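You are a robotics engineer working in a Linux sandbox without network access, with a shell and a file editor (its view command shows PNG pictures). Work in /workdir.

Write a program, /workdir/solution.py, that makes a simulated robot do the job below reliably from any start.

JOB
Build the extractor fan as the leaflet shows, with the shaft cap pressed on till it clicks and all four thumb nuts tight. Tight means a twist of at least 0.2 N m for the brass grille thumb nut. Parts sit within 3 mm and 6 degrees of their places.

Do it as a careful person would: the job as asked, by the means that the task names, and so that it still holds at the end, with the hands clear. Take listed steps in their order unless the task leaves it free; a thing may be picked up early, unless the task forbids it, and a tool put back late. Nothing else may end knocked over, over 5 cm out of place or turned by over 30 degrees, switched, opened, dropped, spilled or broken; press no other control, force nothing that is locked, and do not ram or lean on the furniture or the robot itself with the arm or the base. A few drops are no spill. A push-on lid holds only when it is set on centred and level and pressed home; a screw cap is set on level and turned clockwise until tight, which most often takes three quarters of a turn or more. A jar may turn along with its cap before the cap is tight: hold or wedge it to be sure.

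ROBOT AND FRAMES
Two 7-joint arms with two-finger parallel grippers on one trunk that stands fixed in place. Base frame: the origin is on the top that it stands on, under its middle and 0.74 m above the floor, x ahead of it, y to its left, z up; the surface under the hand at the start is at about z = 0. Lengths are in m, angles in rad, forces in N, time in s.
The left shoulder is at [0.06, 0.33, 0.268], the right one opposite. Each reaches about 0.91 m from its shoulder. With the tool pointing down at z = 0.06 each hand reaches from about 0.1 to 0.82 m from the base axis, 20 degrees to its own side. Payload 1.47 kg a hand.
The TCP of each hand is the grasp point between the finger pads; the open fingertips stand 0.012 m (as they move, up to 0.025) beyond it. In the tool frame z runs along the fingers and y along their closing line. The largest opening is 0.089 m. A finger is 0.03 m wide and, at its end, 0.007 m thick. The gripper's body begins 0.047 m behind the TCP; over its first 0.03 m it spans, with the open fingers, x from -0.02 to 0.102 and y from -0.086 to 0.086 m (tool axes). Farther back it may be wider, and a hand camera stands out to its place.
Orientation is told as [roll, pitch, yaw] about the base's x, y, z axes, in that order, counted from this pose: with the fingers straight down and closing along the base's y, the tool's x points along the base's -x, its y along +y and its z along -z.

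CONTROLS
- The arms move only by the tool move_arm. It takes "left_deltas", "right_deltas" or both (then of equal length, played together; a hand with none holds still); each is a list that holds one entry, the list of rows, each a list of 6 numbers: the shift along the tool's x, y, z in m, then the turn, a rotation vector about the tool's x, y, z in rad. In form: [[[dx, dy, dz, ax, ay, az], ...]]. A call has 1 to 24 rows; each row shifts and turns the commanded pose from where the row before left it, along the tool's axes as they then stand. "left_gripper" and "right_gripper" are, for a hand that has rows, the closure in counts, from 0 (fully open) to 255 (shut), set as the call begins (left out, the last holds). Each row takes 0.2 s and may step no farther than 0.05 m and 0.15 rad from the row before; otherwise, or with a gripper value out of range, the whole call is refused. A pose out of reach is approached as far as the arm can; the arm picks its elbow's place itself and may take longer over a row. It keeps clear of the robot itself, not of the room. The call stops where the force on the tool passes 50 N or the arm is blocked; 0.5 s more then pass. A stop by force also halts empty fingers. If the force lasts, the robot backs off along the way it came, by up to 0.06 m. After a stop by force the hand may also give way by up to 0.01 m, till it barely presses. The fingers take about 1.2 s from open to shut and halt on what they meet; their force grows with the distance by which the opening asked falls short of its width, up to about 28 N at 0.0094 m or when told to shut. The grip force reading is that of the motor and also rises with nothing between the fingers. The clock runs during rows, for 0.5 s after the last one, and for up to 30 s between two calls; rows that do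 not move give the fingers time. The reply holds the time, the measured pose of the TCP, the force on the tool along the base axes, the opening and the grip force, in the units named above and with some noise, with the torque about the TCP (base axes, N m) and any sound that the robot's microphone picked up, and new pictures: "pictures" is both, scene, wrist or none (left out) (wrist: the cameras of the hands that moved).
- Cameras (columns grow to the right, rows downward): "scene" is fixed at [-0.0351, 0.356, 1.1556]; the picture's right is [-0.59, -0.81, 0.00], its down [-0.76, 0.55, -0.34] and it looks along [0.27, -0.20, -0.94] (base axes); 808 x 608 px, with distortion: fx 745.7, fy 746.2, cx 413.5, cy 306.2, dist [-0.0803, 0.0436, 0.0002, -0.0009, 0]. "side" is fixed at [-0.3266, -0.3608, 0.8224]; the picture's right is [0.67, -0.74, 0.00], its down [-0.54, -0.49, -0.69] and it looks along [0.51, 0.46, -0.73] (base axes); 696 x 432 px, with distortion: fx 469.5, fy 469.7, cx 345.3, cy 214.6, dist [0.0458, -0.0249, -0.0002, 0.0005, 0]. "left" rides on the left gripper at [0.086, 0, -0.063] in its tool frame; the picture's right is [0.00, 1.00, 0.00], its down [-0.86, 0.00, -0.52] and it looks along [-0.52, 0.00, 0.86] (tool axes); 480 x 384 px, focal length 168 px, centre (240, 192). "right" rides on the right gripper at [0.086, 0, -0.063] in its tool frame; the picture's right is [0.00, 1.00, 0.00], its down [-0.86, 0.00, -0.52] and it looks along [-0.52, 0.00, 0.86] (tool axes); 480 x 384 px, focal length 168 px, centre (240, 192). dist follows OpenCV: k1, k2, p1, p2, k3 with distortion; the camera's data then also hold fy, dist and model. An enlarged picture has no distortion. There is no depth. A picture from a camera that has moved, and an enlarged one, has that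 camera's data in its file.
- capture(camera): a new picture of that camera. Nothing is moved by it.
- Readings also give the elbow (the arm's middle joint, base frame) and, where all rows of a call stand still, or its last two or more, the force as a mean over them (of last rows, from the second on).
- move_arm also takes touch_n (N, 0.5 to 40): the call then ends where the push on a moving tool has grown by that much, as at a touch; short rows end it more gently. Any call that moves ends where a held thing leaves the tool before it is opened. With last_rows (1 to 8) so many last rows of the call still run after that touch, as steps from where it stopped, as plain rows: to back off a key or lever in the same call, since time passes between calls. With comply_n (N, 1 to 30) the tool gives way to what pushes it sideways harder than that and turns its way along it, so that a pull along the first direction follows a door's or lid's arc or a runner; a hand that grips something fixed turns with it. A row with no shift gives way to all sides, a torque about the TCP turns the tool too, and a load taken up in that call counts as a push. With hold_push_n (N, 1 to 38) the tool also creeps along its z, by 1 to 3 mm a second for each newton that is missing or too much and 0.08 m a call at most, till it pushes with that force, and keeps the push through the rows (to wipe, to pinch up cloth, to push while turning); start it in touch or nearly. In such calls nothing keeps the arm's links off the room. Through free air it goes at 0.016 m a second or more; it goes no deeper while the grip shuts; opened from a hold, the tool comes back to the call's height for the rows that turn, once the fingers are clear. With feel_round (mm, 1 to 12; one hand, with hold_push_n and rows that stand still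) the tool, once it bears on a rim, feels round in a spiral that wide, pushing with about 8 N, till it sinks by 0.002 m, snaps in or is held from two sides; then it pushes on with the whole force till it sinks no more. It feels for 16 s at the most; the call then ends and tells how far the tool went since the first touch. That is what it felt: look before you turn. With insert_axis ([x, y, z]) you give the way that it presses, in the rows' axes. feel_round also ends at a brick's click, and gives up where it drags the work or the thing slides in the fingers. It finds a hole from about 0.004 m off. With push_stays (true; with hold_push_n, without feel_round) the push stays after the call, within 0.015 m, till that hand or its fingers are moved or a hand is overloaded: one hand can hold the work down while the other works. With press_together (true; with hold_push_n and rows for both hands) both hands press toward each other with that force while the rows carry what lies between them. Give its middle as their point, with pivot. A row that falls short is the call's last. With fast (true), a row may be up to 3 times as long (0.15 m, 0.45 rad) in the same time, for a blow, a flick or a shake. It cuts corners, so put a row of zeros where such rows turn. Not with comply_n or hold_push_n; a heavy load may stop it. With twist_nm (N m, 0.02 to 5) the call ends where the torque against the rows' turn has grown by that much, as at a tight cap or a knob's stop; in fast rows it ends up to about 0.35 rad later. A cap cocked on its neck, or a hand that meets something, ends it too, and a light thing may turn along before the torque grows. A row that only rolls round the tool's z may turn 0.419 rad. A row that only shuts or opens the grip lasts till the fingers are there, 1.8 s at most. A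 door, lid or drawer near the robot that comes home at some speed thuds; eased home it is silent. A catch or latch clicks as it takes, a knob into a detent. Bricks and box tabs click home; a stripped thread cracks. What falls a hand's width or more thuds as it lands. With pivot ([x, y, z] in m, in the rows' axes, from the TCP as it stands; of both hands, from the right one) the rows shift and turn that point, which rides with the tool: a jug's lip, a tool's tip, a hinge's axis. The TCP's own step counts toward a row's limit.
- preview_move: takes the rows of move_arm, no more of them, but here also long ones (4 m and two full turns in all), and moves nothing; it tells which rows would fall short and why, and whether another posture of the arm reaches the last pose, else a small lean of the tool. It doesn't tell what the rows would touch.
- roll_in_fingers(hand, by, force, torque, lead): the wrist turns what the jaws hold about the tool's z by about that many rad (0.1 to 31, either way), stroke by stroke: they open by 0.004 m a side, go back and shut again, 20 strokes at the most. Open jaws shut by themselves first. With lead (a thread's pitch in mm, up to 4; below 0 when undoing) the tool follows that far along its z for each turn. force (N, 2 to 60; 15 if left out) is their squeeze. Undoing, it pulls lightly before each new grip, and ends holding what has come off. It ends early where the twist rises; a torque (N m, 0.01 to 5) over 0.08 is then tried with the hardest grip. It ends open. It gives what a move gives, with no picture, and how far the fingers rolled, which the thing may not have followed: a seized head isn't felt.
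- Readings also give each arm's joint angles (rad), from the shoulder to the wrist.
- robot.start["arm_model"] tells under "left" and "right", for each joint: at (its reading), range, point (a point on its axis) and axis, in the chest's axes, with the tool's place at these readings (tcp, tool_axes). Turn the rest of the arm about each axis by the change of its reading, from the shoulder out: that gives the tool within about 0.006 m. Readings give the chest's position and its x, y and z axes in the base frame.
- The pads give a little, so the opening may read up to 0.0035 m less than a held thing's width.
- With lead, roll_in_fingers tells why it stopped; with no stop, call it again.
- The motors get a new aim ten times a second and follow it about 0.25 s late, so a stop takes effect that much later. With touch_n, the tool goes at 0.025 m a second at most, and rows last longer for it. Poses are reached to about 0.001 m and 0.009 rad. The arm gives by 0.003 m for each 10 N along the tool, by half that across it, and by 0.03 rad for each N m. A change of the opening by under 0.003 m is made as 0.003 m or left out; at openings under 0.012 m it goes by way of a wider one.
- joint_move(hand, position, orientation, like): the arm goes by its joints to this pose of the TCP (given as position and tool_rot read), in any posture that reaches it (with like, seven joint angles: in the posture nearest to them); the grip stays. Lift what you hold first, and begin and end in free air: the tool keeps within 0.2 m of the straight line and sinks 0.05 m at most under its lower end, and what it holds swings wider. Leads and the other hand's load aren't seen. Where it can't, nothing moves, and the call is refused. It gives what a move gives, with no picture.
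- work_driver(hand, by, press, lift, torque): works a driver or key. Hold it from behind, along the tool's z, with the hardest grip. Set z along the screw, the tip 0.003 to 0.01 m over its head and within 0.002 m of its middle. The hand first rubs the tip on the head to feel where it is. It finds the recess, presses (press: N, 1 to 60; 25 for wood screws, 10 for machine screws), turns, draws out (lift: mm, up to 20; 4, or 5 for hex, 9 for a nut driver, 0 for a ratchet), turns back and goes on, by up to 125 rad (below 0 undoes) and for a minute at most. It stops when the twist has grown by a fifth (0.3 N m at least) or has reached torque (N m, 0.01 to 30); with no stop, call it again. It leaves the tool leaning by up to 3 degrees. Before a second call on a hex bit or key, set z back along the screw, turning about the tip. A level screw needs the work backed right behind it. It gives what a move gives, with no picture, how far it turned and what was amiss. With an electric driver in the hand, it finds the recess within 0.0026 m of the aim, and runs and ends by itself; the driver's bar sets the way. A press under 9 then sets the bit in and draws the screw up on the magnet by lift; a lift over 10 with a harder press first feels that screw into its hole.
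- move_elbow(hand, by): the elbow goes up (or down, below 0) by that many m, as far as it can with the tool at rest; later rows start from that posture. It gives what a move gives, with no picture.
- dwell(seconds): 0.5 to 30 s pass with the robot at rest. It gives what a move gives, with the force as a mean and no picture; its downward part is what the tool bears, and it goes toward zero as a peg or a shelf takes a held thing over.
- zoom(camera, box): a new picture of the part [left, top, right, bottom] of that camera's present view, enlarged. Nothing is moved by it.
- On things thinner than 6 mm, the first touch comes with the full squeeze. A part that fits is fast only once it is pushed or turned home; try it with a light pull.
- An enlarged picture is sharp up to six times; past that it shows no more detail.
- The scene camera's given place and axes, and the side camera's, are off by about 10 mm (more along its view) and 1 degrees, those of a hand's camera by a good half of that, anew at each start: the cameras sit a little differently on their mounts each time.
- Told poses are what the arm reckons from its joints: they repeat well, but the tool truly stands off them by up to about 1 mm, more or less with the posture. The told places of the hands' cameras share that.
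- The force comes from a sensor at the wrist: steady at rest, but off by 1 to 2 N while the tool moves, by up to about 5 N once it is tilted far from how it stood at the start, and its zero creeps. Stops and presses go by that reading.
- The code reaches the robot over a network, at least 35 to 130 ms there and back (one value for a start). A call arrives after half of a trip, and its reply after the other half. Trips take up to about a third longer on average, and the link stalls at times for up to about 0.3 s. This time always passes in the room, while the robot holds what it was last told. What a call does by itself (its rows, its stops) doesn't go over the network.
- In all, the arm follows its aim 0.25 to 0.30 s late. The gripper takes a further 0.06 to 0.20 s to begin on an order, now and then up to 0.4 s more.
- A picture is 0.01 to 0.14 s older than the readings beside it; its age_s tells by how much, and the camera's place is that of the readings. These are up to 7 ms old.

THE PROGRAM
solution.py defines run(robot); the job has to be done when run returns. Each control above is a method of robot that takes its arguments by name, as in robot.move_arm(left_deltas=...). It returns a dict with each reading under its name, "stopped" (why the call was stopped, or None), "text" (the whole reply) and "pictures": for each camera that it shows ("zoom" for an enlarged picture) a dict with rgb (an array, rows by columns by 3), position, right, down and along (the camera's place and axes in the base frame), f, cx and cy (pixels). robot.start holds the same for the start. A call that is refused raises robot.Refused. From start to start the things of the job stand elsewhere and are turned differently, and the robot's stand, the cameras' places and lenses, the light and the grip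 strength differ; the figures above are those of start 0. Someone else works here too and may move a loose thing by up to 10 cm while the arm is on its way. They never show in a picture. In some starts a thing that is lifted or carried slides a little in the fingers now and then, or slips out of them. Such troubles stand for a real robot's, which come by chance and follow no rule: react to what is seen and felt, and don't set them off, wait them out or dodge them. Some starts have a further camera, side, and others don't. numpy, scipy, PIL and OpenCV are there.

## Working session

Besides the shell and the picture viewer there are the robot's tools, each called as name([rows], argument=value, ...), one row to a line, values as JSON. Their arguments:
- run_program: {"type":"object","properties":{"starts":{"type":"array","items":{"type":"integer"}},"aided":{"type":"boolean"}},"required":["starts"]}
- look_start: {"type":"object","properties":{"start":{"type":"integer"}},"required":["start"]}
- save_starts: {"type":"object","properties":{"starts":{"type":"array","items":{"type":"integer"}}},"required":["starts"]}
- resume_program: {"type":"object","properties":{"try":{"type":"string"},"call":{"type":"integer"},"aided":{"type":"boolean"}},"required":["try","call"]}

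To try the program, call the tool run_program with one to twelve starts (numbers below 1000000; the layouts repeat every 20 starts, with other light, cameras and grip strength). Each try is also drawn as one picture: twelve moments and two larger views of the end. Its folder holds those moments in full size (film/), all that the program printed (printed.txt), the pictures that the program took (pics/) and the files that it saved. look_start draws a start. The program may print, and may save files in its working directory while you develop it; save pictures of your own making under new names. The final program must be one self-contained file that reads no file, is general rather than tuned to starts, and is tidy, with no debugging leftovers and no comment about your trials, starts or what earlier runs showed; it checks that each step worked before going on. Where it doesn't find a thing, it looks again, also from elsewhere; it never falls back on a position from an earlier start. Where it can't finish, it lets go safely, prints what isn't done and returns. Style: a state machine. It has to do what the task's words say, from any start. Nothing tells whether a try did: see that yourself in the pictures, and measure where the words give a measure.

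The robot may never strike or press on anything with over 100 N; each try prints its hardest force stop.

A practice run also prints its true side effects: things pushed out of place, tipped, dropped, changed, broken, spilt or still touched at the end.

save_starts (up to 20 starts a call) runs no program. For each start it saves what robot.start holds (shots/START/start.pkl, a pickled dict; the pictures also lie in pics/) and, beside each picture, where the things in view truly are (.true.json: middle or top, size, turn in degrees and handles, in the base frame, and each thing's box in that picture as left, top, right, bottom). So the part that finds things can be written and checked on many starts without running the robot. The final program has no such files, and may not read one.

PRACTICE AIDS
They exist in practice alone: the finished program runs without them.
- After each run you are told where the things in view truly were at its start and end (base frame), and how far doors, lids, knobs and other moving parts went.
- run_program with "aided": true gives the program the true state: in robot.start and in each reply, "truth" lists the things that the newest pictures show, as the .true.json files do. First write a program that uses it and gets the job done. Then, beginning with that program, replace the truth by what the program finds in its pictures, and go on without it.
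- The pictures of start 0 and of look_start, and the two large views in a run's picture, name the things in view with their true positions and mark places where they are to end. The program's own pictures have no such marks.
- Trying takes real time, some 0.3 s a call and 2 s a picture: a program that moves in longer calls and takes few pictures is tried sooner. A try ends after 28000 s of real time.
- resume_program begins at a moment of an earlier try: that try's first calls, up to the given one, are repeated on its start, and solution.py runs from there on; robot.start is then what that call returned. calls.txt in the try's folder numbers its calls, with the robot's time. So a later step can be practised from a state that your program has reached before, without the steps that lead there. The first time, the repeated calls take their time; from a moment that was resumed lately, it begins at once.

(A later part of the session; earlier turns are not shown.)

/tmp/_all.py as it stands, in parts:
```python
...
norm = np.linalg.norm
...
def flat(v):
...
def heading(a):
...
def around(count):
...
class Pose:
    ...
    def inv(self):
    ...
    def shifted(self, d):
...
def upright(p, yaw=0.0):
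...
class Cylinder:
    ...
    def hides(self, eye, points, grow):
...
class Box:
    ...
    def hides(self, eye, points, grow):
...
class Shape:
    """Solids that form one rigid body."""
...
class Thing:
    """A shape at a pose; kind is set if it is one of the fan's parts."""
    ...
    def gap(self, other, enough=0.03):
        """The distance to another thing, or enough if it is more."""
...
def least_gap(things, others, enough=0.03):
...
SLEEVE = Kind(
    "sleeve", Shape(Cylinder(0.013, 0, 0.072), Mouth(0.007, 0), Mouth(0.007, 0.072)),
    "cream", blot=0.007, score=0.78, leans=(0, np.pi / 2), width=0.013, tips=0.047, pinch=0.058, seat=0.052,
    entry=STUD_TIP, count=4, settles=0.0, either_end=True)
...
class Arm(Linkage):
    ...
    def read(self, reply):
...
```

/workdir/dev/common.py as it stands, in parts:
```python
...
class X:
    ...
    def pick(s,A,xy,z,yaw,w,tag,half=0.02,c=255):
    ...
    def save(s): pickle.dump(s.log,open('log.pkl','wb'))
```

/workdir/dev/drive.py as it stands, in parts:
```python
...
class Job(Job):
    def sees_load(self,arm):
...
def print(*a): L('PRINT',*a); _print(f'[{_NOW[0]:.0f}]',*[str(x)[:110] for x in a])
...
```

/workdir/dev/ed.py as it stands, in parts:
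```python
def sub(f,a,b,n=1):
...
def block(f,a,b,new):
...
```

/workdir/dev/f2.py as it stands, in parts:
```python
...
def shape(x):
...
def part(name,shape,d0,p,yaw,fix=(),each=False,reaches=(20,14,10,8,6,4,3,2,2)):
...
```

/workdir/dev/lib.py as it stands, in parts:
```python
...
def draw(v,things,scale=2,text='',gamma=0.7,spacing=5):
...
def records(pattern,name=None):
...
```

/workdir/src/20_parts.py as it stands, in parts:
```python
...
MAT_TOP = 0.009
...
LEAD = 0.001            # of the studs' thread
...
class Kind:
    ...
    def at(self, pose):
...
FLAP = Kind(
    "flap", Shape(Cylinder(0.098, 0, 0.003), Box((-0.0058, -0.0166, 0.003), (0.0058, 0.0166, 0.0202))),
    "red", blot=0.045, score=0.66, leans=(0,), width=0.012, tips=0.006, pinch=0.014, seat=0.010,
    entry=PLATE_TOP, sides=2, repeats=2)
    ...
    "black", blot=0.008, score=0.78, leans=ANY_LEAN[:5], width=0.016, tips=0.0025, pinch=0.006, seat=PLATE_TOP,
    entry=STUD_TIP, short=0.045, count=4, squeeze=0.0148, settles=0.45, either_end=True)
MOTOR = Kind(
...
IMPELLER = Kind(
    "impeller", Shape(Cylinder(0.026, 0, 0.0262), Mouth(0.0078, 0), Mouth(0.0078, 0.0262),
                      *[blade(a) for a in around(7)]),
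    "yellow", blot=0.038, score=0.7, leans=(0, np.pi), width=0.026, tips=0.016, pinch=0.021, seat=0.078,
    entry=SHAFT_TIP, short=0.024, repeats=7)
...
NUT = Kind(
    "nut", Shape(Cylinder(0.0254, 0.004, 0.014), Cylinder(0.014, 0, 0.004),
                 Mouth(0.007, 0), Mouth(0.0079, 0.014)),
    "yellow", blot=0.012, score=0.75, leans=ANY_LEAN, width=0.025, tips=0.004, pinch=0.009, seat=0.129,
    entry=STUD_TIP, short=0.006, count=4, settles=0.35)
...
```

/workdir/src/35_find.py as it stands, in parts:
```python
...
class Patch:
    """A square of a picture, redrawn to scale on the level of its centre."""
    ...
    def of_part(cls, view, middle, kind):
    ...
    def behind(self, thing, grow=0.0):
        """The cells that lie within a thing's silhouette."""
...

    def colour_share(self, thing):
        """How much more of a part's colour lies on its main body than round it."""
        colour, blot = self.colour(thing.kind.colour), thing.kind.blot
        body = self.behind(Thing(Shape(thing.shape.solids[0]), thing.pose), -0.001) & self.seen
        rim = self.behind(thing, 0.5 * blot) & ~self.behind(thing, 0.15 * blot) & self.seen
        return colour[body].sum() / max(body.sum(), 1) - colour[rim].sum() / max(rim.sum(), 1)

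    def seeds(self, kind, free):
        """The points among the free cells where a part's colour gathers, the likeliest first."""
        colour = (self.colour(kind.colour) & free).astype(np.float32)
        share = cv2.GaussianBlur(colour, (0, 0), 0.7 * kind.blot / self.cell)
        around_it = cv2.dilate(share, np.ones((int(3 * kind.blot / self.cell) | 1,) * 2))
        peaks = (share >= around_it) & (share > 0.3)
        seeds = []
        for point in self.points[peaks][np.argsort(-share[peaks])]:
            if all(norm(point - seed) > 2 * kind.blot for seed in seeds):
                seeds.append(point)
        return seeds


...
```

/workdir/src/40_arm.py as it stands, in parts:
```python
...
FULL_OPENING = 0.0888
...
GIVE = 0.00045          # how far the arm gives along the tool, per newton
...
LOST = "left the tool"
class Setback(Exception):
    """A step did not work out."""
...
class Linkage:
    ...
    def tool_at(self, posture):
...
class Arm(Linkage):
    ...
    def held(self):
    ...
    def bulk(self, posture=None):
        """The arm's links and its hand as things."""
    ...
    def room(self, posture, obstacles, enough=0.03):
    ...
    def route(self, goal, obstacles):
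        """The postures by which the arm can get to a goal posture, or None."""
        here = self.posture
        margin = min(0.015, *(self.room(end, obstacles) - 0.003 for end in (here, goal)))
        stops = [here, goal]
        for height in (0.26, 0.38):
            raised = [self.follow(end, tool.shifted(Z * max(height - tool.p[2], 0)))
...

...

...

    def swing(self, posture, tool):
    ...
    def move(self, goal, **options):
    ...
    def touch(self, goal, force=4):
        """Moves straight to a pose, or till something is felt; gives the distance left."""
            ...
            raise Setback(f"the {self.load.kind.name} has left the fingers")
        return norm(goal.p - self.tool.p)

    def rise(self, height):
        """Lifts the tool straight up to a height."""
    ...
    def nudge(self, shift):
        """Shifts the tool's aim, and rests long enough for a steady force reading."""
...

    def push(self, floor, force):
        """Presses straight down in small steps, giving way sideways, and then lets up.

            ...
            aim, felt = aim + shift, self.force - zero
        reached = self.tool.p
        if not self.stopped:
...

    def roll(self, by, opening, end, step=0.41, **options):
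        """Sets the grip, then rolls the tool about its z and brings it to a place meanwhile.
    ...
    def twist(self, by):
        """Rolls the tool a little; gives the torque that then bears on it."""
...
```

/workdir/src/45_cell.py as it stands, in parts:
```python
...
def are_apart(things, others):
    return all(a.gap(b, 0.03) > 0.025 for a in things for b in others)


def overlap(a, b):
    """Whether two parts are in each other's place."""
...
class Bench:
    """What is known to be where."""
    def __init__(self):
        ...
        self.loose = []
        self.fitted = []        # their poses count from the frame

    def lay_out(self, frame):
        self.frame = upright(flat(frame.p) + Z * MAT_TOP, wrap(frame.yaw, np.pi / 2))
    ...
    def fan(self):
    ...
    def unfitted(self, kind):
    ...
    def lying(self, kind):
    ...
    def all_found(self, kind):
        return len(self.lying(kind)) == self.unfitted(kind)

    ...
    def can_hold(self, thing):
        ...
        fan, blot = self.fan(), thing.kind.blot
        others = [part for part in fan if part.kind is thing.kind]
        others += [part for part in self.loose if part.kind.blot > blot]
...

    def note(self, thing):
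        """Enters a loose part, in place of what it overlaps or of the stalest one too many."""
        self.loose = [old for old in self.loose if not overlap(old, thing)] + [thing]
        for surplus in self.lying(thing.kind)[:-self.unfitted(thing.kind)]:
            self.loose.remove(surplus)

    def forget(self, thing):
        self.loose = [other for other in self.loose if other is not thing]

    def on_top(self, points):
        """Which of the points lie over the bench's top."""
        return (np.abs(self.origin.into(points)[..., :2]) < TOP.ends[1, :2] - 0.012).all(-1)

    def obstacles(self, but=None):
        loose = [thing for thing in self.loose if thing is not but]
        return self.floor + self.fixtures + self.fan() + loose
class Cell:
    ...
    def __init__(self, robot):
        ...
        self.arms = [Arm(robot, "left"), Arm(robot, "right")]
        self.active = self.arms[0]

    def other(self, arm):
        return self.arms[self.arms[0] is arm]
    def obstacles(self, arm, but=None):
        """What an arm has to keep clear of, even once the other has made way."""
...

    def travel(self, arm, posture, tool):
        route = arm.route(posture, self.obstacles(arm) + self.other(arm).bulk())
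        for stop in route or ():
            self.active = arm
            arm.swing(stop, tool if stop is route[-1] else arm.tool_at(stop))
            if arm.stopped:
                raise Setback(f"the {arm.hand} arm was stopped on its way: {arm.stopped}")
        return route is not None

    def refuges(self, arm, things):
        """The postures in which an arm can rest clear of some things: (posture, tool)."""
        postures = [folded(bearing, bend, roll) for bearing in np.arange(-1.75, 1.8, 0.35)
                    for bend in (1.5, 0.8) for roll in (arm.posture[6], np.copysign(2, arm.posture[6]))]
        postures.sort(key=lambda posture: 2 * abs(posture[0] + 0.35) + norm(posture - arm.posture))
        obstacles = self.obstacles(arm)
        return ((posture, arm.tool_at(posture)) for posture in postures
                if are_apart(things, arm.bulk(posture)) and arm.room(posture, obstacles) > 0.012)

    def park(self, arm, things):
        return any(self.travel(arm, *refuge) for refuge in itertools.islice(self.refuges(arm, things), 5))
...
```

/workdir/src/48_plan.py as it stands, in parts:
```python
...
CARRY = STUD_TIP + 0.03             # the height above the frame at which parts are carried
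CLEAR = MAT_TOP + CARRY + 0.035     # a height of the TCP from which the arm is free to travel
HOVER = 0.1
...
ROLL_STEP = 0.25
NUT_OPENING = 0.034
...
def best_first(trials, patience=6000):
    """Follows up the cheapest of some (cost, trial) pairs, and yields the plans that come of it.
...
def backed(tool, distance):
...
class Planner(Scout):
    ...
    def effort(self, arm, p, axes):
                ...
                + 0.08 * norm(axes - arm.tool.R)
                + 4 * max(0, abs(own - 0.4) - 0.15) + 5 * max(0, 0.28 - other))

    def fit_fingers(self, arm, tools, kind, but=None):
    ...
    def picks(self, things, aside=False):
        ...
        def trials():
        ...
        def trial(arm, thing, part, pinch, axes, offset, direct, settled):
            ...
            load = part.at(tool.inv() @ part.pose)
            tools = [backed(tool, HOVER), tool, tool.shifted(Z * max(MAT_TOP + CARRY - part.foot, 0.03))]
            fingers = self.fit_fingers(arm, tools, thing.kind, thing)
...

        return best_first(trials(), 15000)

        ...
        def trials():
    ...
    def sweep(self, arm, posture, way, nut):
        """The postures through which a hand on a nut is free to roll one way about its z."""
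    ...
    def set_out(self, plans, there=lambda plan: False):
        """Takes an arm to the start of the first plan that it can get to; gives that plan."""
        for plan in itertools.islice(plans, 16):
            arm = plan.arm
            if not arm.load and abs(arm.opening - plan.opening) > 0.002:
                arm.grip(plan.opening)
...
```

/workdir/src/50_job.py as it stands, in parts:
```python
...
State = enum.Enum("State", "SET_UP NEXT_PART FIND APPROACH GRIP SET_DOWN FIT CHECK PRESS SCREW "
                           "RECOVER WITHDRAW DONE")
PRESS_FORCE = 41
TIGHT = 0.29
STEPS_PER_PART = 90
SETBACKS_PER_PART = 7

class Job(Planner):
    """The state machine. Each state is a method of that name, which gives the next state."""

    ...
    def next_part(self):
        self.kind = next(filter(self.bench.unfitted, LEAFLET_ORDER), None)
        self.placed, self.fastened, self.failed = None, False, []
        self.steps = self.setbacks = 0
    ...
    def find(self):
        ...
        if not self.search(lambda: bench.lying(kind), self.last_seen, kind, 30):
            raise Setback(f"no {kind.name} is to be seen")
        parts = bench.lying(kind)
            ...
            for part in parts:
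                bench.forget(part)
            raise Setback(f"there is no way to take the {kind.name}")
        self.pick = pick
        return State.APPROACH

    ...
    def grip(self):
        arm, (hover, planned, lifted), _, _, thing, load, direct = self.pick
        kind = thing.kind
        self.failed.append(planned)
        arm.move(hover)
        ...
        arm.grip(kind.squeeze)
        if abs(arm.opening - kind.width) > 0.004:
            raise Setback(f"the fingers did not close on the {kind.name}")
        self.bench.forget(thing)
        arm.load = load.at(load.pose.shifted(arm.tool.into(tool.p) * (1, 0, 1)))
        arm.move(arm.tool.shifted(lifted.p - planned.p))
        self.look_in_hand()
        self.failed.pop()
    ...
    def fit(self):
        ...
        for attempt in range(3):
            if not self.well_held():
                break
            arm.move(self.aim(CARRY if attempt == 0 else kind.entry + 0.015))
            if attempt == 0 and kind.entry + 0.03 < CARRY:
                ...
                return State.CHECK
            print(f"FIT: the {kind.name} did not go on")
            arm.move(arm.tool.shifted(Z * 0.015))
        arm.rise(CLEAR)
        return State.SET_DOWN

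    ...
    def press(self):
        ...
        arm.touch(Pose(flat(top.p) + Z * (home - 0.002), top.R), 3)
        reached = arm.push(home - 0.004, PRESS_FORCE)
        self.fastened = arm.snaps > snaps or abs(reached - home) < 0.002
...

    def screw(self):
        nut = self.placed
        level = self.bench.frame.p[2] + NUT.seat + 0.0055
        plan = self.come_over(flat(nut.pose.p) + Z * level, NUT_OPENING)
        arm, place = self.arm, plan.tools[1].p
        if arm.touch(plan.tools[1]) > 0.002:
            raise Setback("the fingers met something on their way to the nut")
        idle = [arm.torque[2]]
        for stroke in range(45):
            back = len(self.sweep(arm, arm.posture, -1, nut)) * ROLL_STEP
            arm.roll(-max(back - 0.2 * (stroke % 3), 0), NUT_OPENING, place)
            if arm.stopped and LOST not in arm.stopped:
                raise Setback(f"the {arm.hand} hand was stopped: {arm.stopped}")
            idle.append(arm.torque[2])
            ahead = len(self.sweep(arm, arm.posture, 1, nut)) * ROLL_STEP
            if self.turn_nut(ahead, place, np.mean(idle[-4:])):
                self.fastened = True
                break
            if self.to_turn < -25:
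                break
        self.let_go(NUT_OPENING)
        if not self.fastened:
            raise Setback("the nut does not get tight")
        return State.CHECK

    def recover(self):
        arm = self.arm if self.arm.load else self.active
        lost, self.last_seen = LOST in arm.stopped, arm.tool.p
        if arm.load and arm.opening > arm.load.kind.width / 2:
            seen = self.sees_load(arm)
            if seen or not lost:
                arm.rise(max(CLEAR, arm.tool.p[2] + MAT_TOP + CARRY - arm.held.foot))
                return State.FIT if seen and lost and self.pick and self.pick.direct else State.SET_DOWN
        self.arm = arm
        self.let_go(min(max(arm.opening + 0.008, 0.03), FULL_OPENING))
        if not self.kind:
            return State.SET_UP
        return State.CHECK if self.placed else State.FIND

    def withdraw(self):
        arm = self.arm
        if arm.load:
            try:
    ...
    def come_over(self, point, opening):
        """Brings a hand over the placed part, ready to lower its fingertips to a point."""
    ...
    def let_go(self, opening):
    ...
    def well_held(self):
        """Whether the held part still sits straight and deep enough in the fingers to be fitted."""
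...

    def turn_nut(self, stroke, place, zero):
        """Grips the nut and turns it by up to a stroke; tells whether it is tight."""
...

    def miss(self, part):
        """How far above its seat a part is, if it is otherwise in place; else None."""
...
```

```bash
cd /workdir && grep -h "recognise" runs/019_*/log.txt | grep -v None | awk '{print}' | grep -o "recognise [a-z]* .*" | awk '{e=$0; sub(/.*err\[/,"",e); sub(/\].*/,"",e); split(e,a," "); if (a[1]^2+a[2]^2>25) print}' | cut -c1-160 | head; cat > /tmp/t.py <<'EOF'
exec(open('/workdir/dev/lib.py').read())
ims=[]
for run,_,a,r in records('019_start4*','recognise'):
    v,k,seed=a
    if k is SLEEVE and r and r.thing.pose.tilt>1 and len(ims)<2: ims.append(draw(v,[r.thing],1))
Image.fromarray(np.hstack([cv2.resize(i,(480,384)) for i in ims[:2]])).save('/workdir/v/a.png')
EOF
OMP_NUM_THREADS=1 python3 /tmp/t.py
```

```text
recognise nut [ 0.1873 -0.1842  0.0045] nut[ 0.1924 -0.173   0.007 ] t0.00 y0.00 s0.85 err[-100.5  113.    -2. ] tilt 0/0
recognise sleeve [ 0.5333 -0.0686  0.0045] sleeve[ 0.5312 -0.0602  0.0113] t1.47 y-0.06 s0.82 err[218.5  74.  -30.2] tilt 84/0
recognise sleeve [0.5346 0.0133 0.0045] sleeve[0.5276 0.0062 0.0174] t1.54 y-0.00 s0.84 err[217.5 212.1 -26.4] tilt 88/0
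recognise nut [ 0.1353 -0.4012  0.0045] nut[ 0.1399 -0.398  -0.0004] t0.01 y0.00 s0.93 err[-165.   -89.1   -9.4] tilt 1/0
recognise grommet [0.3646 0.0714 0.109 ] grommet[0.3795 0.0796 0.1123] t1.14 y-0.01 s0.80 err[-8.6 56.2 63.8] tilt 65/0
recognise grommet [0.2849 0.0465 0.045 ] grommet[0.2983 0.0555 0.0575] t1.15 y-0.00 s0.86 err[-89.8  32.    9. ] tilt 66/0
recognise grommet [0.2906 0.0584 0.074 ] grommet[0.2839 0.0619 0.0713] t1.14 y-0.01 s0.83 err[-104.2   38.5   22.8] tilt 65/0
recognise grommet [0.3033 0.0846 0.138 ] grommet[0.3027 0.0926 0.1385] t1.14 y-0.01 s0.79 err[-85.3  69.1  90. ] tilt 65/0
recognise grommet [ 0.4035 -0.0407  0.045 ] grommet[ 0.4082 -0.0255  0.0621] t1.57 y-1.31 s0.79 err[ 14.4 -45.1  11.1] tilt 90/0
recognise grommet [0.2833 0.0458 0.045 ] grommet[0.2974 0.0536 0.0534] t1.14 y-0.01 s0.87 err[25.3 30.1  5. ] tilt 65/0
```

View /workdir/v/a.png

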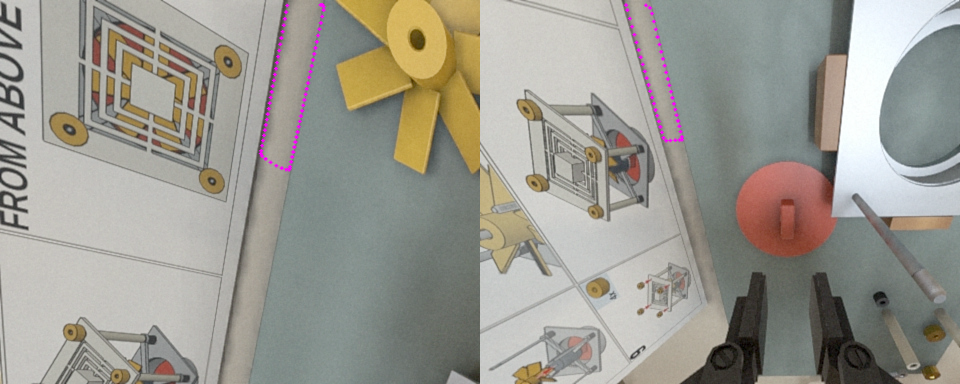

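```bash
cd /workdir && cat > /tmp/e.py <<'EOF'
exec(open('/workdir/dev/ed.py').read())
# lying sleeves must end
block('35_find.py','    def colour_share','    def seeds','''    def colour_share(self, thing):
        """How much more of a part's colour lies on its main body than round it."""
        def share(cells):
            return (colour & cells).sum() / max((self.seen & cells).sum(), 1)

        colour, blot, pose = self.colour(thing.kind.colour), thing.kind.blot, thing.pose
        outside = [self.behind(thing, 0.5 * blot)]
        if thing.kind is SLEEVE and pose.tilt > 0.8:
            outside += [self.behind(thing.at(pose.shifted(d * pose.axis))) for d in (-0.02, 0.02)]
        body = self.behind(Thing(Shape(thing.shape.solids[0]), pose), -0.001)
        return share(body) - max(map(share, outside & ~self.behind(thing, 0.15 * blot)))

''')
sub('20_parts.py','squeeze=0.0148','squeeze=0.0135')
# bench: keep surplus entries, phantoms, way out
sub('45_cell.py',"""        self.fitted = []        # their poses count from the frame
""","""        self.fitted = []        # their poses count from the frame
        self.phantoms = []      # what looked like a part, but could not be gripped
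""")
sub('45_cell.py',"len(self.lying(kind)) == self.unfitted(kind)","len(self.lying(kind)) >= self.unfitted(kind)")
sub('45_cell.py',"others = [part for part in fan if part.kind is thing.kind]","others = [part for part in fan + self.phantoms if part.kind is thing.kind]")
block('45_cell.py','    def note','    def forget','''    def note(self, thing):
        """Enters a loose part, in place of what it overlaps."""
        self.loose = [old for old in self.loose if not overlap(old, thing)] + [thing]

''')
sub('45_cell.py','''    def on_top(self''','''    def way_out(self, thing):
        """The shift that takes a part on the bench out from under whatever overhangs it."""
        def is_free(shift, margin):
            moved = thing.at(thing.pose.shifted(shift))
            return least_gap([moved], self.floor) > -0.002 and not any(
                other.hides(moved.middle + 100 * Z, moved.points, margin).any() for other in others)

        others = [other for other in self.fan() + self.loose if other is not thing]
        if thing.foot > MAT_TOP + 0.008 or thing.kind is SLEEVE or is_free(0.002 * Z, 0.0015):
            return None
        shifts = (d * heading(a) + 0.002 * Z for d in (0.012, 0.024, 0.04) for a in around(12))
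        return next((shift for shift in shifts if is_free(shift, 0.005)), None)

    def on_top(self''')
sub('45_cell.py',"""        self.loose = [other for other in self.loose if other is not thing]
""","""        self.loose = [other for other in self.loose if other is not thing]

    def book(self, part):
        \"\"\"Enters a part as fitted.\"\"\"
        pose = self.frame.inv() @ part.pose
        self.fitted.append(part.at(upright(flat(pose.p) + Z * part.kind.seat, pose.yaw)))
        self.loose = [other for other in self.loose if other is not part and self.unfitted(other.kind)]
""")
sub('50_job.py',"""        bench.forget(part)
        pose = bench.frame.inv() @ part.pose
        bench.fitted.append(part.at(upright(flat(pose.p) + Z * kind.seat, pose.yaw)))
""","""        bench.book(part)
""")
sub('45_cell.py',"return all(a.gap(b, 0.03) > 0.025 for","return all(a.gap(b, 0.05) > 0.04 for")
# refusals
block('45_cell.py','    def travel','    def refuges','''    def travel(self, arm, posture, tool):
        """Takes an arm to a posture by its joints; tells whether there was a way."""
        route = arm.route(posture, self.obstacles(arm) + self.other(arm).bulk())
        for stop in route or ():
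            try:
                arm.swing(stop, tool if stop is route[-1] else arm.tool_at(stop))
            except self.robot.Refused:
                self.refusals.append((arm, tool.p))
                return False
            self.active = arm
            if arm.stopped:
                raise Setback(f"the {arm.hand} arm was stopped on its way: {arm.stopped}")
        return route is not None

    def refused(self, arm, point):
        """How often the robot has lately declined to take an arm to about a point."""
        return sum(other is arm and norm(p - point) < 0.04 for other, p in self.refusals)

''')
sub('45_cell.py',"""        self.active = self.arms[0]
""","""        self.active = self.arms[0]
        self.refusals = []
""")
sub('45_cell.py',"""        obstacles = self.obstacles(arm)
        return ((posture, arm.tool_at(posture)) for posture in postures
                if are_apart(things, arm.bulk(posture)) and arm.room(posture, obstacles) > 0.012)""","""        obstacles = self.obstacles(arm)
        return ((posture, arm.tool_at(posture)) for posture in postures
                if are_apart(things, arm.bulk(posture)) and arm.room(posture, obstacles) > 0.012)""")
sub('40_arm.py',"""        margin = min(0.015, *(self.room(end, obstacles) - 0.003 for end in (here, goal)))
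""","""        room_here, room_there = (self.room(end, obstacles) for end in (here, goal))
        if room_there < -0.002:
            return None
        margin = min(0.015, room_here - 0.003, room_there - 0.003)
""")
sub('48_plan.py',"""        for plan in itertools.islice(plans, 16):
            arm = plan.arm
""","""        for plan in itertools.islice(plans, 24):
            arm = plan.arm
            if self.refused(arm, plan.tools[0].p) > 3:
                continue
""")
sub('48_plan.py',"+ 4 * max(0, abs(own - 0.4) - 0.15) + 5 * max(0, 0.28 - other))","+ 4 * max(0, abs(own - 0.4) - 0.15) + 5 * max(0, 0.28 - other)\n                + sum(a is arm and norm(flat(p - point)) < 0.06 for a, point in self.refusals))")
# picks: slide out
sub('48_plan.py',"""                kind = thing.kind
                depths =""","""                kind, shift = thing.kind, self.bench.way_out(thing)
                lift = Z * max(MAT_TOP + CARRY - thing.foot, 0.03)
                ways_up[thing] = [lift] if shift is None else [shift, flat(shift) + lift]
                depths =""")
sub('48_plan.py',"tools = [backed(tool, HOVER), tool, tool.shifted(Z * max(MAT_TOP + CARRY - part.foot, 0.03))]","tools = [backed(tool, HOVER), tool, *map(tool.shifted, ways_up[thing])]")
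sub('48_plan.py',"        return best_first(trials(), 15000)","        ways_up = {}\n        return best_first(trials(), 15000)")
sub('50_job.py',"arm, (hover, planned, lifted), _, _, thing, load, direct = self.pick","arm, (hover, planned, *way_up), _, _, thing, load, direct = self.pick")
sub('50_job.py',"""        arm.move(arm.tool.shifted(lifted.p - planned.p))
""","""        for pose in way_up:
            arm.move(tool.shifted(pose.p - planned.p))
""")
sub('50_job.py',"""        if abs(arm.opening - kind.width) > 0.004:
            raise""","""        if abs(arm.opening - kind.width) > 0.004:
            if sum(norm(pose.p - planned.p) < 0.015 for pose in self.failed) > 1:
                self.bench.phantoms.append(thing)
                self.bench.forget(thing)
            raise""")
sub('50_job.py',"""            raise Setback(f"no {kind.name} is to be seen")""","""            bench.phantoms.clear()
            raise Setback(f"no {kind.name} is to be seen")""")
sub('50_job.py',"self.placed, self.fastened, self.failed = None, False, []","self.placed, self.fastened, self.failed, self.refusals = None, False, [], []")
# touch
sub('40_arm.py',"        return norm(goal.p - self.tool.p)\n","        return norm(goal.p - self.tool.p) if self.stopped else 0.0\n")
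# push: gentler once home
block('40_arm.py','    def push','        reached = self.tool.p','''    def push(self, floor, force, home=-1.0):
        """Presses straight down in small steps, giving way sideways, and then lets up.

        Ends at the floor, at a force, when something snaps in, or with a last firm push once the
        tool is below home. Gives the height reached.
        """
        self.nudge(np.zeros(3))
        zero, snaps = self.force, self.snaps
        aim, felt = self.tool.p, np.zeros(3)
        for _ in range(60):
            if self.tool.p[2] < floor or felt[2] > force - 1 or self.snaps > snaps or self.stopped:
                break
            if self.tool.p[2] < home:
                force = min(force, felt[2] + 12)
            down = np.clip((force - felt[2]) * GIVE / 2, 0.0008, 0.003)
            shift = np.clip(flat(felt) * 0.00012, -0.001, 0.001) - Z * down
            self.nudge(shift)
            aim, felt = aim + shift, self.force - zero
''')
sub('50_job.py',"reached = arm.push(home - 0.004, PRESS_FORCE)","reached = arm.push(home - 0.004, PRESS_FORCE, home + 0.0015 if kind is IMPELLER else 0)")
# fit failure is a setback
sub('50_job.py',"""            print(f"FIT: the {kind.name} did not go on")
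            arm.move(arm.tool.shifted(Z * 0.015))
        arm.rise(CLEAR)
        return State.SET_DOWN""","""            arm.move(arm.tool.shifted(Z * 0.015))
        raise Setback(f"the {kind.name} does not go on")""")
sub('50_job.py',"""            if not self.well_held():
                break
""","""            if not self.well_held():
                raise Setback(f"the {kind.name} has slid in the fingers")
""")
block('50_job.py','    def recover','    def withdraw','''    def recover(self):
        arm = self.arm = self.arm if self.arm.load else self.active
        lost, self.last_seen = LOST in arm.stopped, arm.tool.p
        if arm.load:
            seen = self.sees_load(arm)
            if not seen:
                arm.grip(0)
            if arm.opening > 0.005:
                arm.rise(max(CLEAR, arm.tool.p[2] + MAT_TOP + CARRY - arm.held.foot))
                go_on = seen and lost and self.pick and self.pick.direct
                return State.FIT if go_on else State.SET_DOWN
        self.let_go(min(max(arm.opening + 0.008, 0.03), FULL_OPENING))
        if not self.kind:
            return State.SET_UP
        return State.CHECK if self.placed else State.FIND

''')
# nut
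block('50_job.py','    def screw','    def recover','''    def screw(self):
        nut = self.placed
        level = self.bench.frame.p[2] + NUT.seat + 0.0055
        plan = self.come_over(flat(nut.pose.p) + Z * level, NUT_OPENING)
        arm, place = self.arm, plan.tools[1].p
        if arm.touch(plan.tools[1]) > 0.002:
            raise Setback("the fingers met something on their way to the nut")
        idle, torques = [arm.torque[2]], []
        while not self.fastened and len(idle) < 40 and self.to_turn > -25 and len(torques) < 70:
            back = len(self.sweep(arm, arm.posture, -1, nut)) * ROLL_STEP
            arm.roll(-max(back - 0.2 * (len(idle) % 3), 0), NUT_OPENING, place)
            if arm.stopped and LOST not in arm.stopped:
                raise Setback(f"the {arm.hand} hand was stopped: {arm.stopped}")
            idle.append(arm.torque[2])
            ahead = len(self.sweep(arm, arm.posture, 1, nut)) * ROLL_STEP
            ahead -= self.run_down(ahead, place)
            for _ in range(min(int(ahead / TWIST_STEP), 16) if arm.stopped else 0):
                torques.append(arm.twist(TWIST_STEP) - np.mean(idle[-4:]))
                self.fastened = is_tight(torques)
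                if self.fastened or len(torques) > 5 and max(np.abs(torques[-6:])) < 0.07:
                    break
        self.let_go(NUT_OPENING)
        if not self.fastened:
            raise Setback("the nut does not get tight")
        return State.CHECK

''')
block('50_job.py','    def turn_nut','    def miss','''    def run_down(self, stroke, place):
        """Grips the nut and turns it by a stroke, or till it resists; gives the angle turned."""
        arm, turned = self.arm, 0.0
        arm.stopped = ""
        for step, most in ((0.41, self.to_turn - 4), (0.15, 3.3)):
            by = min(stroke - turned, most)
            if by > 0.1 and not arm.stopped:
                sunk = (turned + by) * LEAD / (2 * np.pi)
                turned += arm.roll(by, 0.0, place - Z * sunk, step, twist_nm=0.1)
                if abs(arm.opening - NUT.width) > 0.004:
                    raise Setback("the fingers did not close on the nut")
        self.to_turn -= turned
        return turned

''')
sub('50_job.py',"""TIGHT = 0.29
""","""TWIST_STEP = 0.08
""")
sub('50_job.py',"""class Job(Planner):""",'''def is_tight(torques):
    """Whether a nut has twice borne well over 0.2 N m; less will do if the grip gives no more."""
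    enough = np.interp(len(torques), (20, 50), (0.29, 0.24))
    return torques[-1] > enough and sum(torque > enough - 0.02 for torque in torques) > 1


class Job(Planner):''')
EOF
python3 /tmp/e.py && dev/mk.sh dev/hook.py dev/drive.py && cat > /tmp/t.py <<'EOF'
exec(open('/workdir/dev/lib.py').read())
for run,_,a,r in records('019_start4*','recognise'):
    v,k,seed=a
    if k is SLEEVE and r: print(round(r.thing.pose.tilt,1),round(Patch.of_part(v,r.thing.middle,k).colour_share(r.thing),2),end='; ')
b=Bench(); b.lay_out(upright((0.33,0.06,0)))
for p in ((0.4405,0.1468,0.009),(0.455,0.22,0.009)):
    f=FLAP.at(upright(p)); b.loose=[f]; t=time.time(); print(b.way_out(f),time.time()-t)
EOF
OMP_NUM_THREADS=1 python3 /tmp/t.py; OMP_NUM_THREADS=1 timeout 500 python3 dev/t_plan.py 1 4 8 2>&1 | tail -30 | cut -c1-200
```

```text
0.0 0.99; 0.0 0.96; 0.0 0.86; 0.0 0.93; 1.5 0.05; 0.0 0.97; 0.0 0.71; 1.5 0.2; 0.0 0.96; 0.0 0.96; 0.0 0.96; 0.0 0.56; [0.024 0.    0.002] 0.009841442108154297
None 0.00033020973205566406
1 39s 44 fla:l | gro:l | gro:l | gro:l | gro:l p0.15 w-0.15 al-6 d1 6s | mot:l | imp:l | cap:l | sle:l | sle:l | sle:l 18s | sle:l | gri:l | nut:l scrl5.8 | nut:l scrl5.8 | nut:l p0.45 w0.43 al-11 d5 
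4 23s 54 fla:l | gro:l | gro:l | gro:l | gro:r | mot:l | imp:l | ASIDE | nut:r p0.15 w-0.15 al6 d5 3s SET t0.00 drop-0.0 | cap:r p1.50 w-0.07 al-11 d3 4s SET t0.30 drop0.0 | cap:r | sle:r | sle:r | sl
8 32s 48 fla:l | gro:l | gro:l | gro:r | gro:l p1.35 w0.58 al-11 d4 6s SET t0.15 drop0.3 | gro:l | mot:l | imp:l | cap:l | sle:l | sle:l | sle:l | sle:l p0.30 w-0.29 al-0 d11 3s | gri:r | nut:r scrr5.
```

run_program(starts=[42,44,48,41,40,49], aided=true)

```text
start 42: the program ran to its end; ended at 1576 s after 966 calls; force stops 0; side effects: none; picture: runs/020_start42/film.png
truly, at the start (base frame, m): red draft flap middle [0.455, 0.22, 0.02], turned -90.0 degrees; fan motor middle [0.337, 0.449, 0.047], turned -114.0 degrees; yellow impeller middle [0.473, -0.139, 0.022], turned 97.0 degrees; white fan grille middle [0.463, -0.319, 0.019], turned -20.0 degrees; rubber grommet middle [0.326, 0.26, 0.015], turned 105.0 degrees; cream spacer sleeve middle [0.31, 0.29, 0.045], turned -90.0 degrees; rubber grommet middle [0.196, 0.267, 0.015], turned 121.0 degrees; cream spacer sleeve middle [0.24, 0.29, 0.045], turned -90.0 degrees; rubber grommet middle [0.366, -0.074, 0.015], turned 149.0 degrees; cream spacer sleeve middle [0.31, -0.17, 0.045], turned -90.0 degrees; rubber grommet middle [0.137, 0.223, 0.006], turned 113.0 degrees; cream spacer sleeve middle [0.24, -0.17, 0.045], turned -90.0 degrees; green shaft cap middle [0.293, -0.325, 0.017], turned 61.0 degrees; brass grille thumb nut middle [0.239, 0.325, 0.016], turned 176.0 degrees; brass grille thumb nut middle [0.208, 0.429, 0.016], turned 72.0 degrees; brass grille thumb nut middle [0.293, -0.286, 0.016], turned 5.0 degrees
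truly, at the end (base frame, m): red draft flap middle [0.331, 0.06, 0.03], turned -90.0 degrees; fan motor middle [0.337, 0.449, 0.047], turned -114.0 degrees; yellow impeller middle [0.473, -0.139, 0.022], turned 97.0 degrees; white fan grille middle [0.463, -0.319, 0.019], turned -20.0 degrees; rubber grommet middle [0.326, 0.26, 0.015], turned 105.0 degrees; cream spacer sleeve middle [0.31, 0.29, 0.045], turned -90.0 degrees; rubber grommet middle [0.196, 0.267, 0.015], turned 121.0 degrees; cream spacer sleeve middle [0.24, 0.29, 0.045], turned -90.0 degrees; rubber grommet middle [0.387, 0.118, 0.051], turned 149.0 degrees; cream spacer sleeve middle [0.31, -0.17, 0.045], turned -90.0 degrees; rubber grommet middle [0.137, 0.223, 0.006], turned 113.0 degrees; cream spacer sleeve middle [0.24, -0.17, 0.045], turned -90.0 degrees; green shaft cap middle [0.293, -0.325, 0.017], turned 61.0 degrees; brass grille thumb nut middle [0.239, 0.325, 0.016], turned 176.0 degrees; brass grille thumb nut middle [0.208, 0.429, 0.016], turned 72.0 degrees; brass grille thumb nut middle [0.293, -0.286, 0.016], turned 5.0 degrees
[1576] Not fitted: grommet x3, motor x1, impeller x1, cap x1, sleeve x4, grille x1, nut x4
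real 3104 sim 1575.8

start 44: the program ran to its end; ended at 780 s after 438 calls; force stops 0; side effects: none; picture: runs/020_start44/film.png
truly, at the start (base frame, m): red draft flap middle [0.455, 0.22, 0.02], turned -90.0 degrees; fan motor middle [0.477, 0.437, 0.047], turned -35.0 degrees; yellow impeller middle [0.46, -0.09, 0.022], turned -90.0 degrees; white fan grille middle [0.474, -0.243, 0.019], turned -93.0 degrees; rubber grommet middle [0.379, 0.22, 0.015], turned -11.0 degrees; cream spacer sleeve middle [0.31, 0.29, 0.045], turned -90.0 degrees; rubber grommet middle [0.09, 0.171, 0.006], turned -76.0 degrees; cream spacer sleeve middle [0.24, 0.29, 0.045], turned -90.0 degrees; rubber grommet middle [0.376, -0.125, 0.015], turned -157.0 degrees; cream spacer sleeve middle [0.31, -0.17, 0.045], turned -90.0 degrees; rubber grommet middle [0.141, -0.138, 0.006], turned -122.0 degrees; cream spacer sleeve middle [0.24, -0.17, 0.045], turned -90.0 degrees; green shaft cap middle [0.284, -0.373, 0.009], turned 5.0 degrees; brass grille thumb nut middle [0.31, 0.328, 0.016], turned -74.0 degrees; brass grille thumb nut middle [0.215, 0.399, 0.016], turned 96.0 degrees; brass grille thumb nut middle [0.268, -0.39, 0.007], turned -122.0 degrees
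truly, at the end (base frame, m): red draft flap middle [0.33, 0.06, 0.03], turned -91.0 degrees; fan motor middle [0.477, 0.437, 0.047], turned -35.0 degrees; yellow impeller middle [0.46, -0.09, 0.022], turned -90.0 degrees; white fan grille middle [0.474, -0.243, 0.019], turned -93.0 degrees; rubber grommet middle [0.389, 0.118, 0.051], turned -15.0 degrees; cream spacer sleeve middle [0.31, 0.29, 0.045], turned -90.0 degrees; rubber grommet middle [0.271, 0.003, 0.051], turned -52.0 degrees; cream spacer sleeve middle [0.24, 0.29, 0.045], turned -90.0 degrees; rubber grommet middle [0.264, -0.028, 0.016], turned 179.0 degrees; cream spacer sleeve middle [0.31, -0.17, 0.045], turned -90.0 degrees; rubber grommet middle [0.272, 0.118, 0.051], turned 178.0 degrees; cream spacer sleeve middle [0.24, -0.17, 0.045], turned -90.0 degrees; green shaft cap middle [0.284, -0.373, 0.009], turned 5.0 degrees; brass grille thumb nut middle [0.31, 0.328, 0.016], turned -74.0 degrees; brass grille thumb nut middle [0.215, 0.399, 0.016], turned 96.0 degrees; brass grille thumb nut middle [0.268, -0.39, 0.007], turned -122.0 degrees
[218] FIT: the left arm was stopped on its way: stopped (left hand): the held thing left the tool; the commanded pos
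[441] GRIP: the left hand was stopped: stopped in row 2 (left hand): the held thing left the tool; the commanded pos
[505] FIND: there is no way to take the grommet
[518] FIND: there is no way to take the grommet
[557] FIND: there is no way to take the grommet
[591] FIND: there is no way to take the grommet
[622] FIND: there is no way to take the grommet
[661] FIND: there is no way to take the grommet
[697] FIND: there is no way to take the grommet
[738] FIND: there is no way to take the grommet
[780] Not fitted: grommet x1, motor x1, impeller x1, cap x1, sleeve x4, grille x1, nut x4
real 1465 sim 779.7

start 48: the program ran to its end; ended at 1741 s after 883 calls; force stops 0; side effects: none; picture: runs/020_start48/film.png
truly, at the start (base frame, m): red draft flap middle [0.405, 0.27, 0.02], turned -90.0 degrees; fan motor middle [0.421, 0.461, 0.047], turned -25.0 degrees; yellow impeller middle [0.41, -0.04, 0.022], turned -90.0 degrees; white fan grille middle [0.456, -0.22, 0.019], turned 142.0 degrees; rubber grommet middle [0.448, 0.088, 0.015], turned -144.0 degrees; cream spacer sleeve middle [0.26, 0.34, 0.045], turned -90.0 degrees; rubber grommet middle [0.11, 0.215, 0.006], turned 54.0 degrees; cream spacer sleeve middle [0.19, 0.34, 0.045], turned -90.0 degrees; rubber grommet middle [0.338, -0.047, 0.015], turned -87.0 degrees; cream spacer sleeve middle [0.26, -0.12, 0.045], turned -90.0 degrees; rubber grommet middle [0.136, 0.252, 0.009], turned -95.0 degrees; cream spacer sleeve middle [0.19, -0.12, 0.045], turned -90.0 degrees; green shaft cap middle [0.267, -0.317, 0.008], turned 11.0 degrees; brass grille thumb nut middle [0.179, 0.477, 0.016], turned -97.0 degrees; brass grille thumb nut middle [0.105, 0.456, 0.007], turned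 110.0 degrees; brass grille thumb nut middle [0.229, -0.155, 0.016], turned 85.0 degrees
truly, at the end (base frame, m): red draft flap middle [0.28, 0.11, 0.03], turned -90.0 degrees; fan motor middle [0.421, 0.461, 0.047], turned -25.0 degrees; yellow impeller middle [0.41, -0.04, 0.022], turned -90.0 degrees; white fan grille middle [0.456, -0.22, 0.019], turned 142.0 degrees; rubber grommet middle [0.448, 0.088, 0.015], turned -144.0 degrees; cream spacer sleeve middle [0.26, 0.34, 0.045], turned -90.0 degrees; rubber grommet middle [0.11, 0.215, 0.006], turned 54.0 degrees; cream spacer sleeve middle [0.19, 0.34, 0.045], turned -90.0 degrees; rubber grommet middle [0.338, -0.047, 0.015], turned -87.0 degrees; cream spacer sleeve middle [0.26, -0.12, 0.045], turned -90.0 degrees; rubber grommet middle [0.136, 0.252, 0.009], turned -95.0 degrees; cream spacer sleeve middle [0.19, -0.12, 0.045], turned -90.0 degrees; green shaft cap middle [0.267, -0.317, 0.008], turned 11.0 degrees; brass grille thumb nut middle [0.179, 0.477, 0.016], turned -97.0 degrees; brass grille thumb nut middle [0.105, 0.456, 0.007], turned 110.0 degrees; brass grille thumb nut middle [0.229, -0.155, 0.016], turned 85.0 degrees
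[1740] Not fitted: grommet x4, motor x1, impeller x1, cap x1, sleeve x4, grille x1, nut x4
real 3294 sim 1740.5

start 41: the program ran to its end; ended at 1572 s after 959 calls; force stops 0; side effects: none; picture: runs/020_start41/film.png
truly, at the start (base frame, m): red draft flap middle [0.405, 0.37, 0.02], turned -90.0 degrees; fan motor middle [0.465, 0.524, 0.047], turned -105.0 degrees; yellow impeller middle [0.41, 0.06, 0.022], turned -90.0 degrees; white fan grille middle [0.389, -0.127, 0.019], turned -74.0 degrees; rubber grommet middle [0.31, 0.42, 0.015], turned 83.0 degrees; cream spacer sleeve middle [0.26, 0.44, 0.045], turned -90.0 degrees; rubber grommet middle [0.211, 0.402, 0.015], turned -69.0 degrees; cream spacer sleeve middle [0.19, 0.44, 0.045], turned -90.0 degrees; rubber grommet middle [0.271, 0.389, 0.015], turned 132.0 degrees; cream spacer sleeve middle [0.26, -0.02, 0.045], turned -90.0 degrees; rubber grommet middle [0.254, 0.014, 0.015], turned 112.0 degrees; cream spacer sleeve middle [0.19, -0.02, 0.045], turned -90.0 degrees; green shaft cap middle [0.224, -0.213, 0.008], turned -180.0 degrees; brass grille thumb nut middle [0.106, 0.579, 0.007], turned -58.0 degrees; brass grille thumb nut middle [0.131, 0.449, 0.007], turned -13.0 degrees; brass grille thumb nut middle [0.222, -0.163, 0.016], turned 133.0 degrees
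truly, at the end (base frame, m): red draft flap middle [0.28, 0.209, 0.03], turned -90.0 degrees; fan motor middle [0.465, 0.524, 0.047], turned -105.0 degrees; yellow impeller middle [0.41, 0.06, 0.022], turned -90.0 degrees; white fan grille middle [0.389, -0.127, 0.019], turned -74.0 degrees; rubber grommet middle [0.338, 0.268, 0.051], turned 62.0 degrees; cream spacer sleeve middle [0.26, 0.44, 0.045], turned -90.0 degrees; rubber grommet middle [0.211, 0.402, 0.015], turned -69.0 degrees; cream spacer sleeve middle [0.19, 0.44, 0.045], turned -90.0 degrees; rubber grommet middle [0.222, 0.152, 0.051], turned 138.0 degrees; cream spacer sleeve middle [0.26, -0.02, 0.045], turned -90.0 degrees; rubber grommet middle [0.254, 0.014, 0.015], turned 112.0 degrees; cream spacer sleeve middle [0.19, -0.02, 0.045], turned -90.0 degrees; green shaft cap middle [0.224, -0.213, 0.008], turned -180.0 degrees; brass grille thumb nut middle [0.106, 0.579, 0.007], turned -58.0 degrees; brass grille thumb nut middle [0.131, 0.449, 0.007], turned -13.0 degrees; brass grille thumb nut middle [0.222, -0.163, 0.016], turned 133.0 degrees
[1572] Not fitted: grommet x2, motor x1, impeller x1, cap x1, sleeve x4, grille x1, nut x4
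real 3017 sim 1572.4

start 40: the program ran to its end; ended at 1969 s after 1455 calls; force stops 0; side effects: none; picture: runs/020_start40/film.png
truly, at the start (base frame, m): red draft flap middle [0.405, 0.37, 0.02], turned -90.0 degrees; fan motor middle [0.399, 0.61, 0.045], turned -29.0 degrees; yellow impeller middle [0.41, 0.06, 0.022], turned -90.0 degrees; white fan grille middle [0.38, -0.09, 0.019], turned -90.0 degrees; rubber grommet middle [0.302, 0.359, 0.015], turned -55.0 degrees; cream spacer sleeve middle [0.26, 0.44, 0.045], turned -90.0 degrees; rubber grommet middle [0.101, 0.087, 0.006], turned -125.0 degrees; cream spacer sleeve middle [0.19, 0.44, 0.045], turned -90.0 degrees; rubber grommet middle [0.461, 0.268, 0.015], turned 124.0 degrees; cream spacer sleeve middle [0.26, -0.02, 0.045], turned -90.0 degrees; rubber grommet middle [0.148, 0.084, 0.015], turned 80.0 degrees; cream spacer sleeve middle [0.19, -0.02, 0.045], turned -90.0 degrees; green shaft cap middle [0.193, -0.29, 0.008], turned 93.0 degrees; brass grille thumb nut middle [0.048, 0.534, 0.007], turned -87.0 degrees; brass grille thumb nut middle [0.107, 0.478, 0.007], turned 152.0 degrees; brass grille thumb nut middle [0.237, -0.068, 0.016], turned -54.0 degrees
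truly, at the end (base frame, m): red draft flap middle [0.281, 0.209, 0.03], turned -90.0 degrees; fan motor middle [0.28, 0.209, 0.082], turned 0.0 degrees; yellow impeller middle [0.28, 0.209, 0.1], turned -90.0 degrees; white fan grille middle [0.281, 0.21, 0.143], turned -90.0 degrees; rubber grommet middle [0.223, 0.151, 0.051], turned -51.0 degrees; cream spacer sleeve middle [0.222, 0.268, 0.097], turned -123.0 degrees; cream spacer sleeve middle [0.339, 0.152, 0.097], turned -89.0 degrees; rubber grommet middle [0.339, 0.151, 0.051], turned 121.0 degrees; cream spacer sleeve middle [0.339, 0.267, 0.097], turned -99.0 degrees; rubber grommet middle [0.339, 0.267, 0.051], turned 99.0 degrees; cream spacer sleeve middle [0.223, 0.151, 0.097], turned -106.0 degrees; green shaft cap middle [0.28, 0.209, 0.121], turned 92.0 degrees; brass grille thumb nut middle [0.223, 0.268, 0.145], turned -105.0 degrees; brass grille thumb nut middle [0.37, 0.044, 0.016], turned 143.0 degrees; brass grille thumb nut middle [0.339, 0.268, 0.145], turned -70.0 degrees; brass grille thumb nut middle [0.223, 0.152, 0.145], turned 97.0 degrees
[348] FIT: the grommet has left the fingers
[486] GRIP: the fingers did not close on the cap
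[502] GRIP: the fingers did not close on the cap
[820] FIND: no cap is to be seen
[1547] FIT: the nut does not go on
[1605] FIT: the nut does not go on
[1664] FIT: the nut does not go on
[1724] FIT: the nut does not go on
[1783] FIT: the nut does not go on
[1842] FIT: the nut does not go on
[1898] FIT: the nut does not go on
[1957] FIT: the nut does not go on
[1968] Not fitted: nut x1
real 4676 sim 1968.5

start 49: the program ran to its end; ended at 1344 s after 954 calls; force stops 0; side effects: none; picture: runs/020_start49/film.png
truly, at the start (base frame, m): red draft flap middle [0.377, 0.33, 0.02], turned -176.0 degrees; fan motor middle [0.391, 0.47, 0.047], turned 97.0 degrees; yellow impeller middle [0.41, -0.04, 0.022], turned -90.0 degrees; white fan grille middle [0.415, -0.229, 0.019], turned 123.0 degrees; rubber grommet middle [0.464, 0.172, 0.015], turned 177.0 degrees; cream spacer sleeve middle [0.26, 0.34, 0.045], turned -90.0 degrees; rubber grommet middle [0.227, 0.26, 0.015], turned 18.0 degrees; cream spacer sleeve middle [0.19, 0.34, 0.045], turned -90.0 degrees; rubber grommet middle [0.435, 0.057, 0.015], turned 100.0 degrees; cream spacer sleeve middle [0.26, -0.12, 0.045], turned -90.0 degrees; rubber grommet middle [0.1, -0.069, 0.006], turned 27.0 degrees; cream spacer sleeve middle [0.19, -0.12, 0.045], turned -90.0 degrees; green shaft cap middle [0.244, -0.37, 0.008], turned 173.0 degrees; brass grille thumb nut middle [0.199, 0.468, 0.016], turned 107.0 degrees; brass grille thumb nut middle [0.254, 0.435, 0.016], turned 87.0 degrees; brass grille thumb nut middle [0.249, -0.289, 0.012], turned 22.0 degrees
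truly, at the end (base frame, m): red draft flap middle [0.282, 0.109, 0.03], turned -90.0 degrees; fan motor middle [0.281, 0.11, 0.082], turned 90.0 degrees; yellow impeller middle [0.281, 0.11, 0.1], turned -90.0 degrees; white fan grille middle [0.281, 0.11, 0.143], turned 90.0 degrees; rubber grommet middle [0.224, 0.052, 0.051], turned -178.0 degrees; cream spacer sleeve middle [0.223, 0.168, 0.097], turned -91.0 degrees; rubber grommet middle [0.34, 0.052, 0.051], turned 34.0 degrees; cream spacer sleeve middle [0.338, 0.052, 0.097], turned -83.0 degrees; rubber grommet middle [0.339, 0.167, 0.051], turned 108.0 degrees; cream spacer sleeve middle [0.339, 0.168, 0.097], turned -81.0 degrees; cream spacer sleeve middle [0.223, 0.052, 0.097], turned -86.0 degrees; green shaft cap middle [0.281, 0.11, 0.121], turned 173.0 degrees; brass grille thumb nut middle [0.223, 0.052, 0.145], turned 98.0 degrees; brass grille thumb nut middle [0.339, 0.168, 0.145], turned 69.0 degrees; brass grille thumb nut middle [0.339, 0.052, 0.145], turned -2.0 degrees; brass grille thumb nut middle [0.223, 0.168, 0.145], turned 73.0 degrees
[298] GRIP: the left hand was stopped: stopped in row 3 (left hand): the held thing left the tool; the commanded pos
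[1344] The fan is built.
real 3429 sim 1344.1
```

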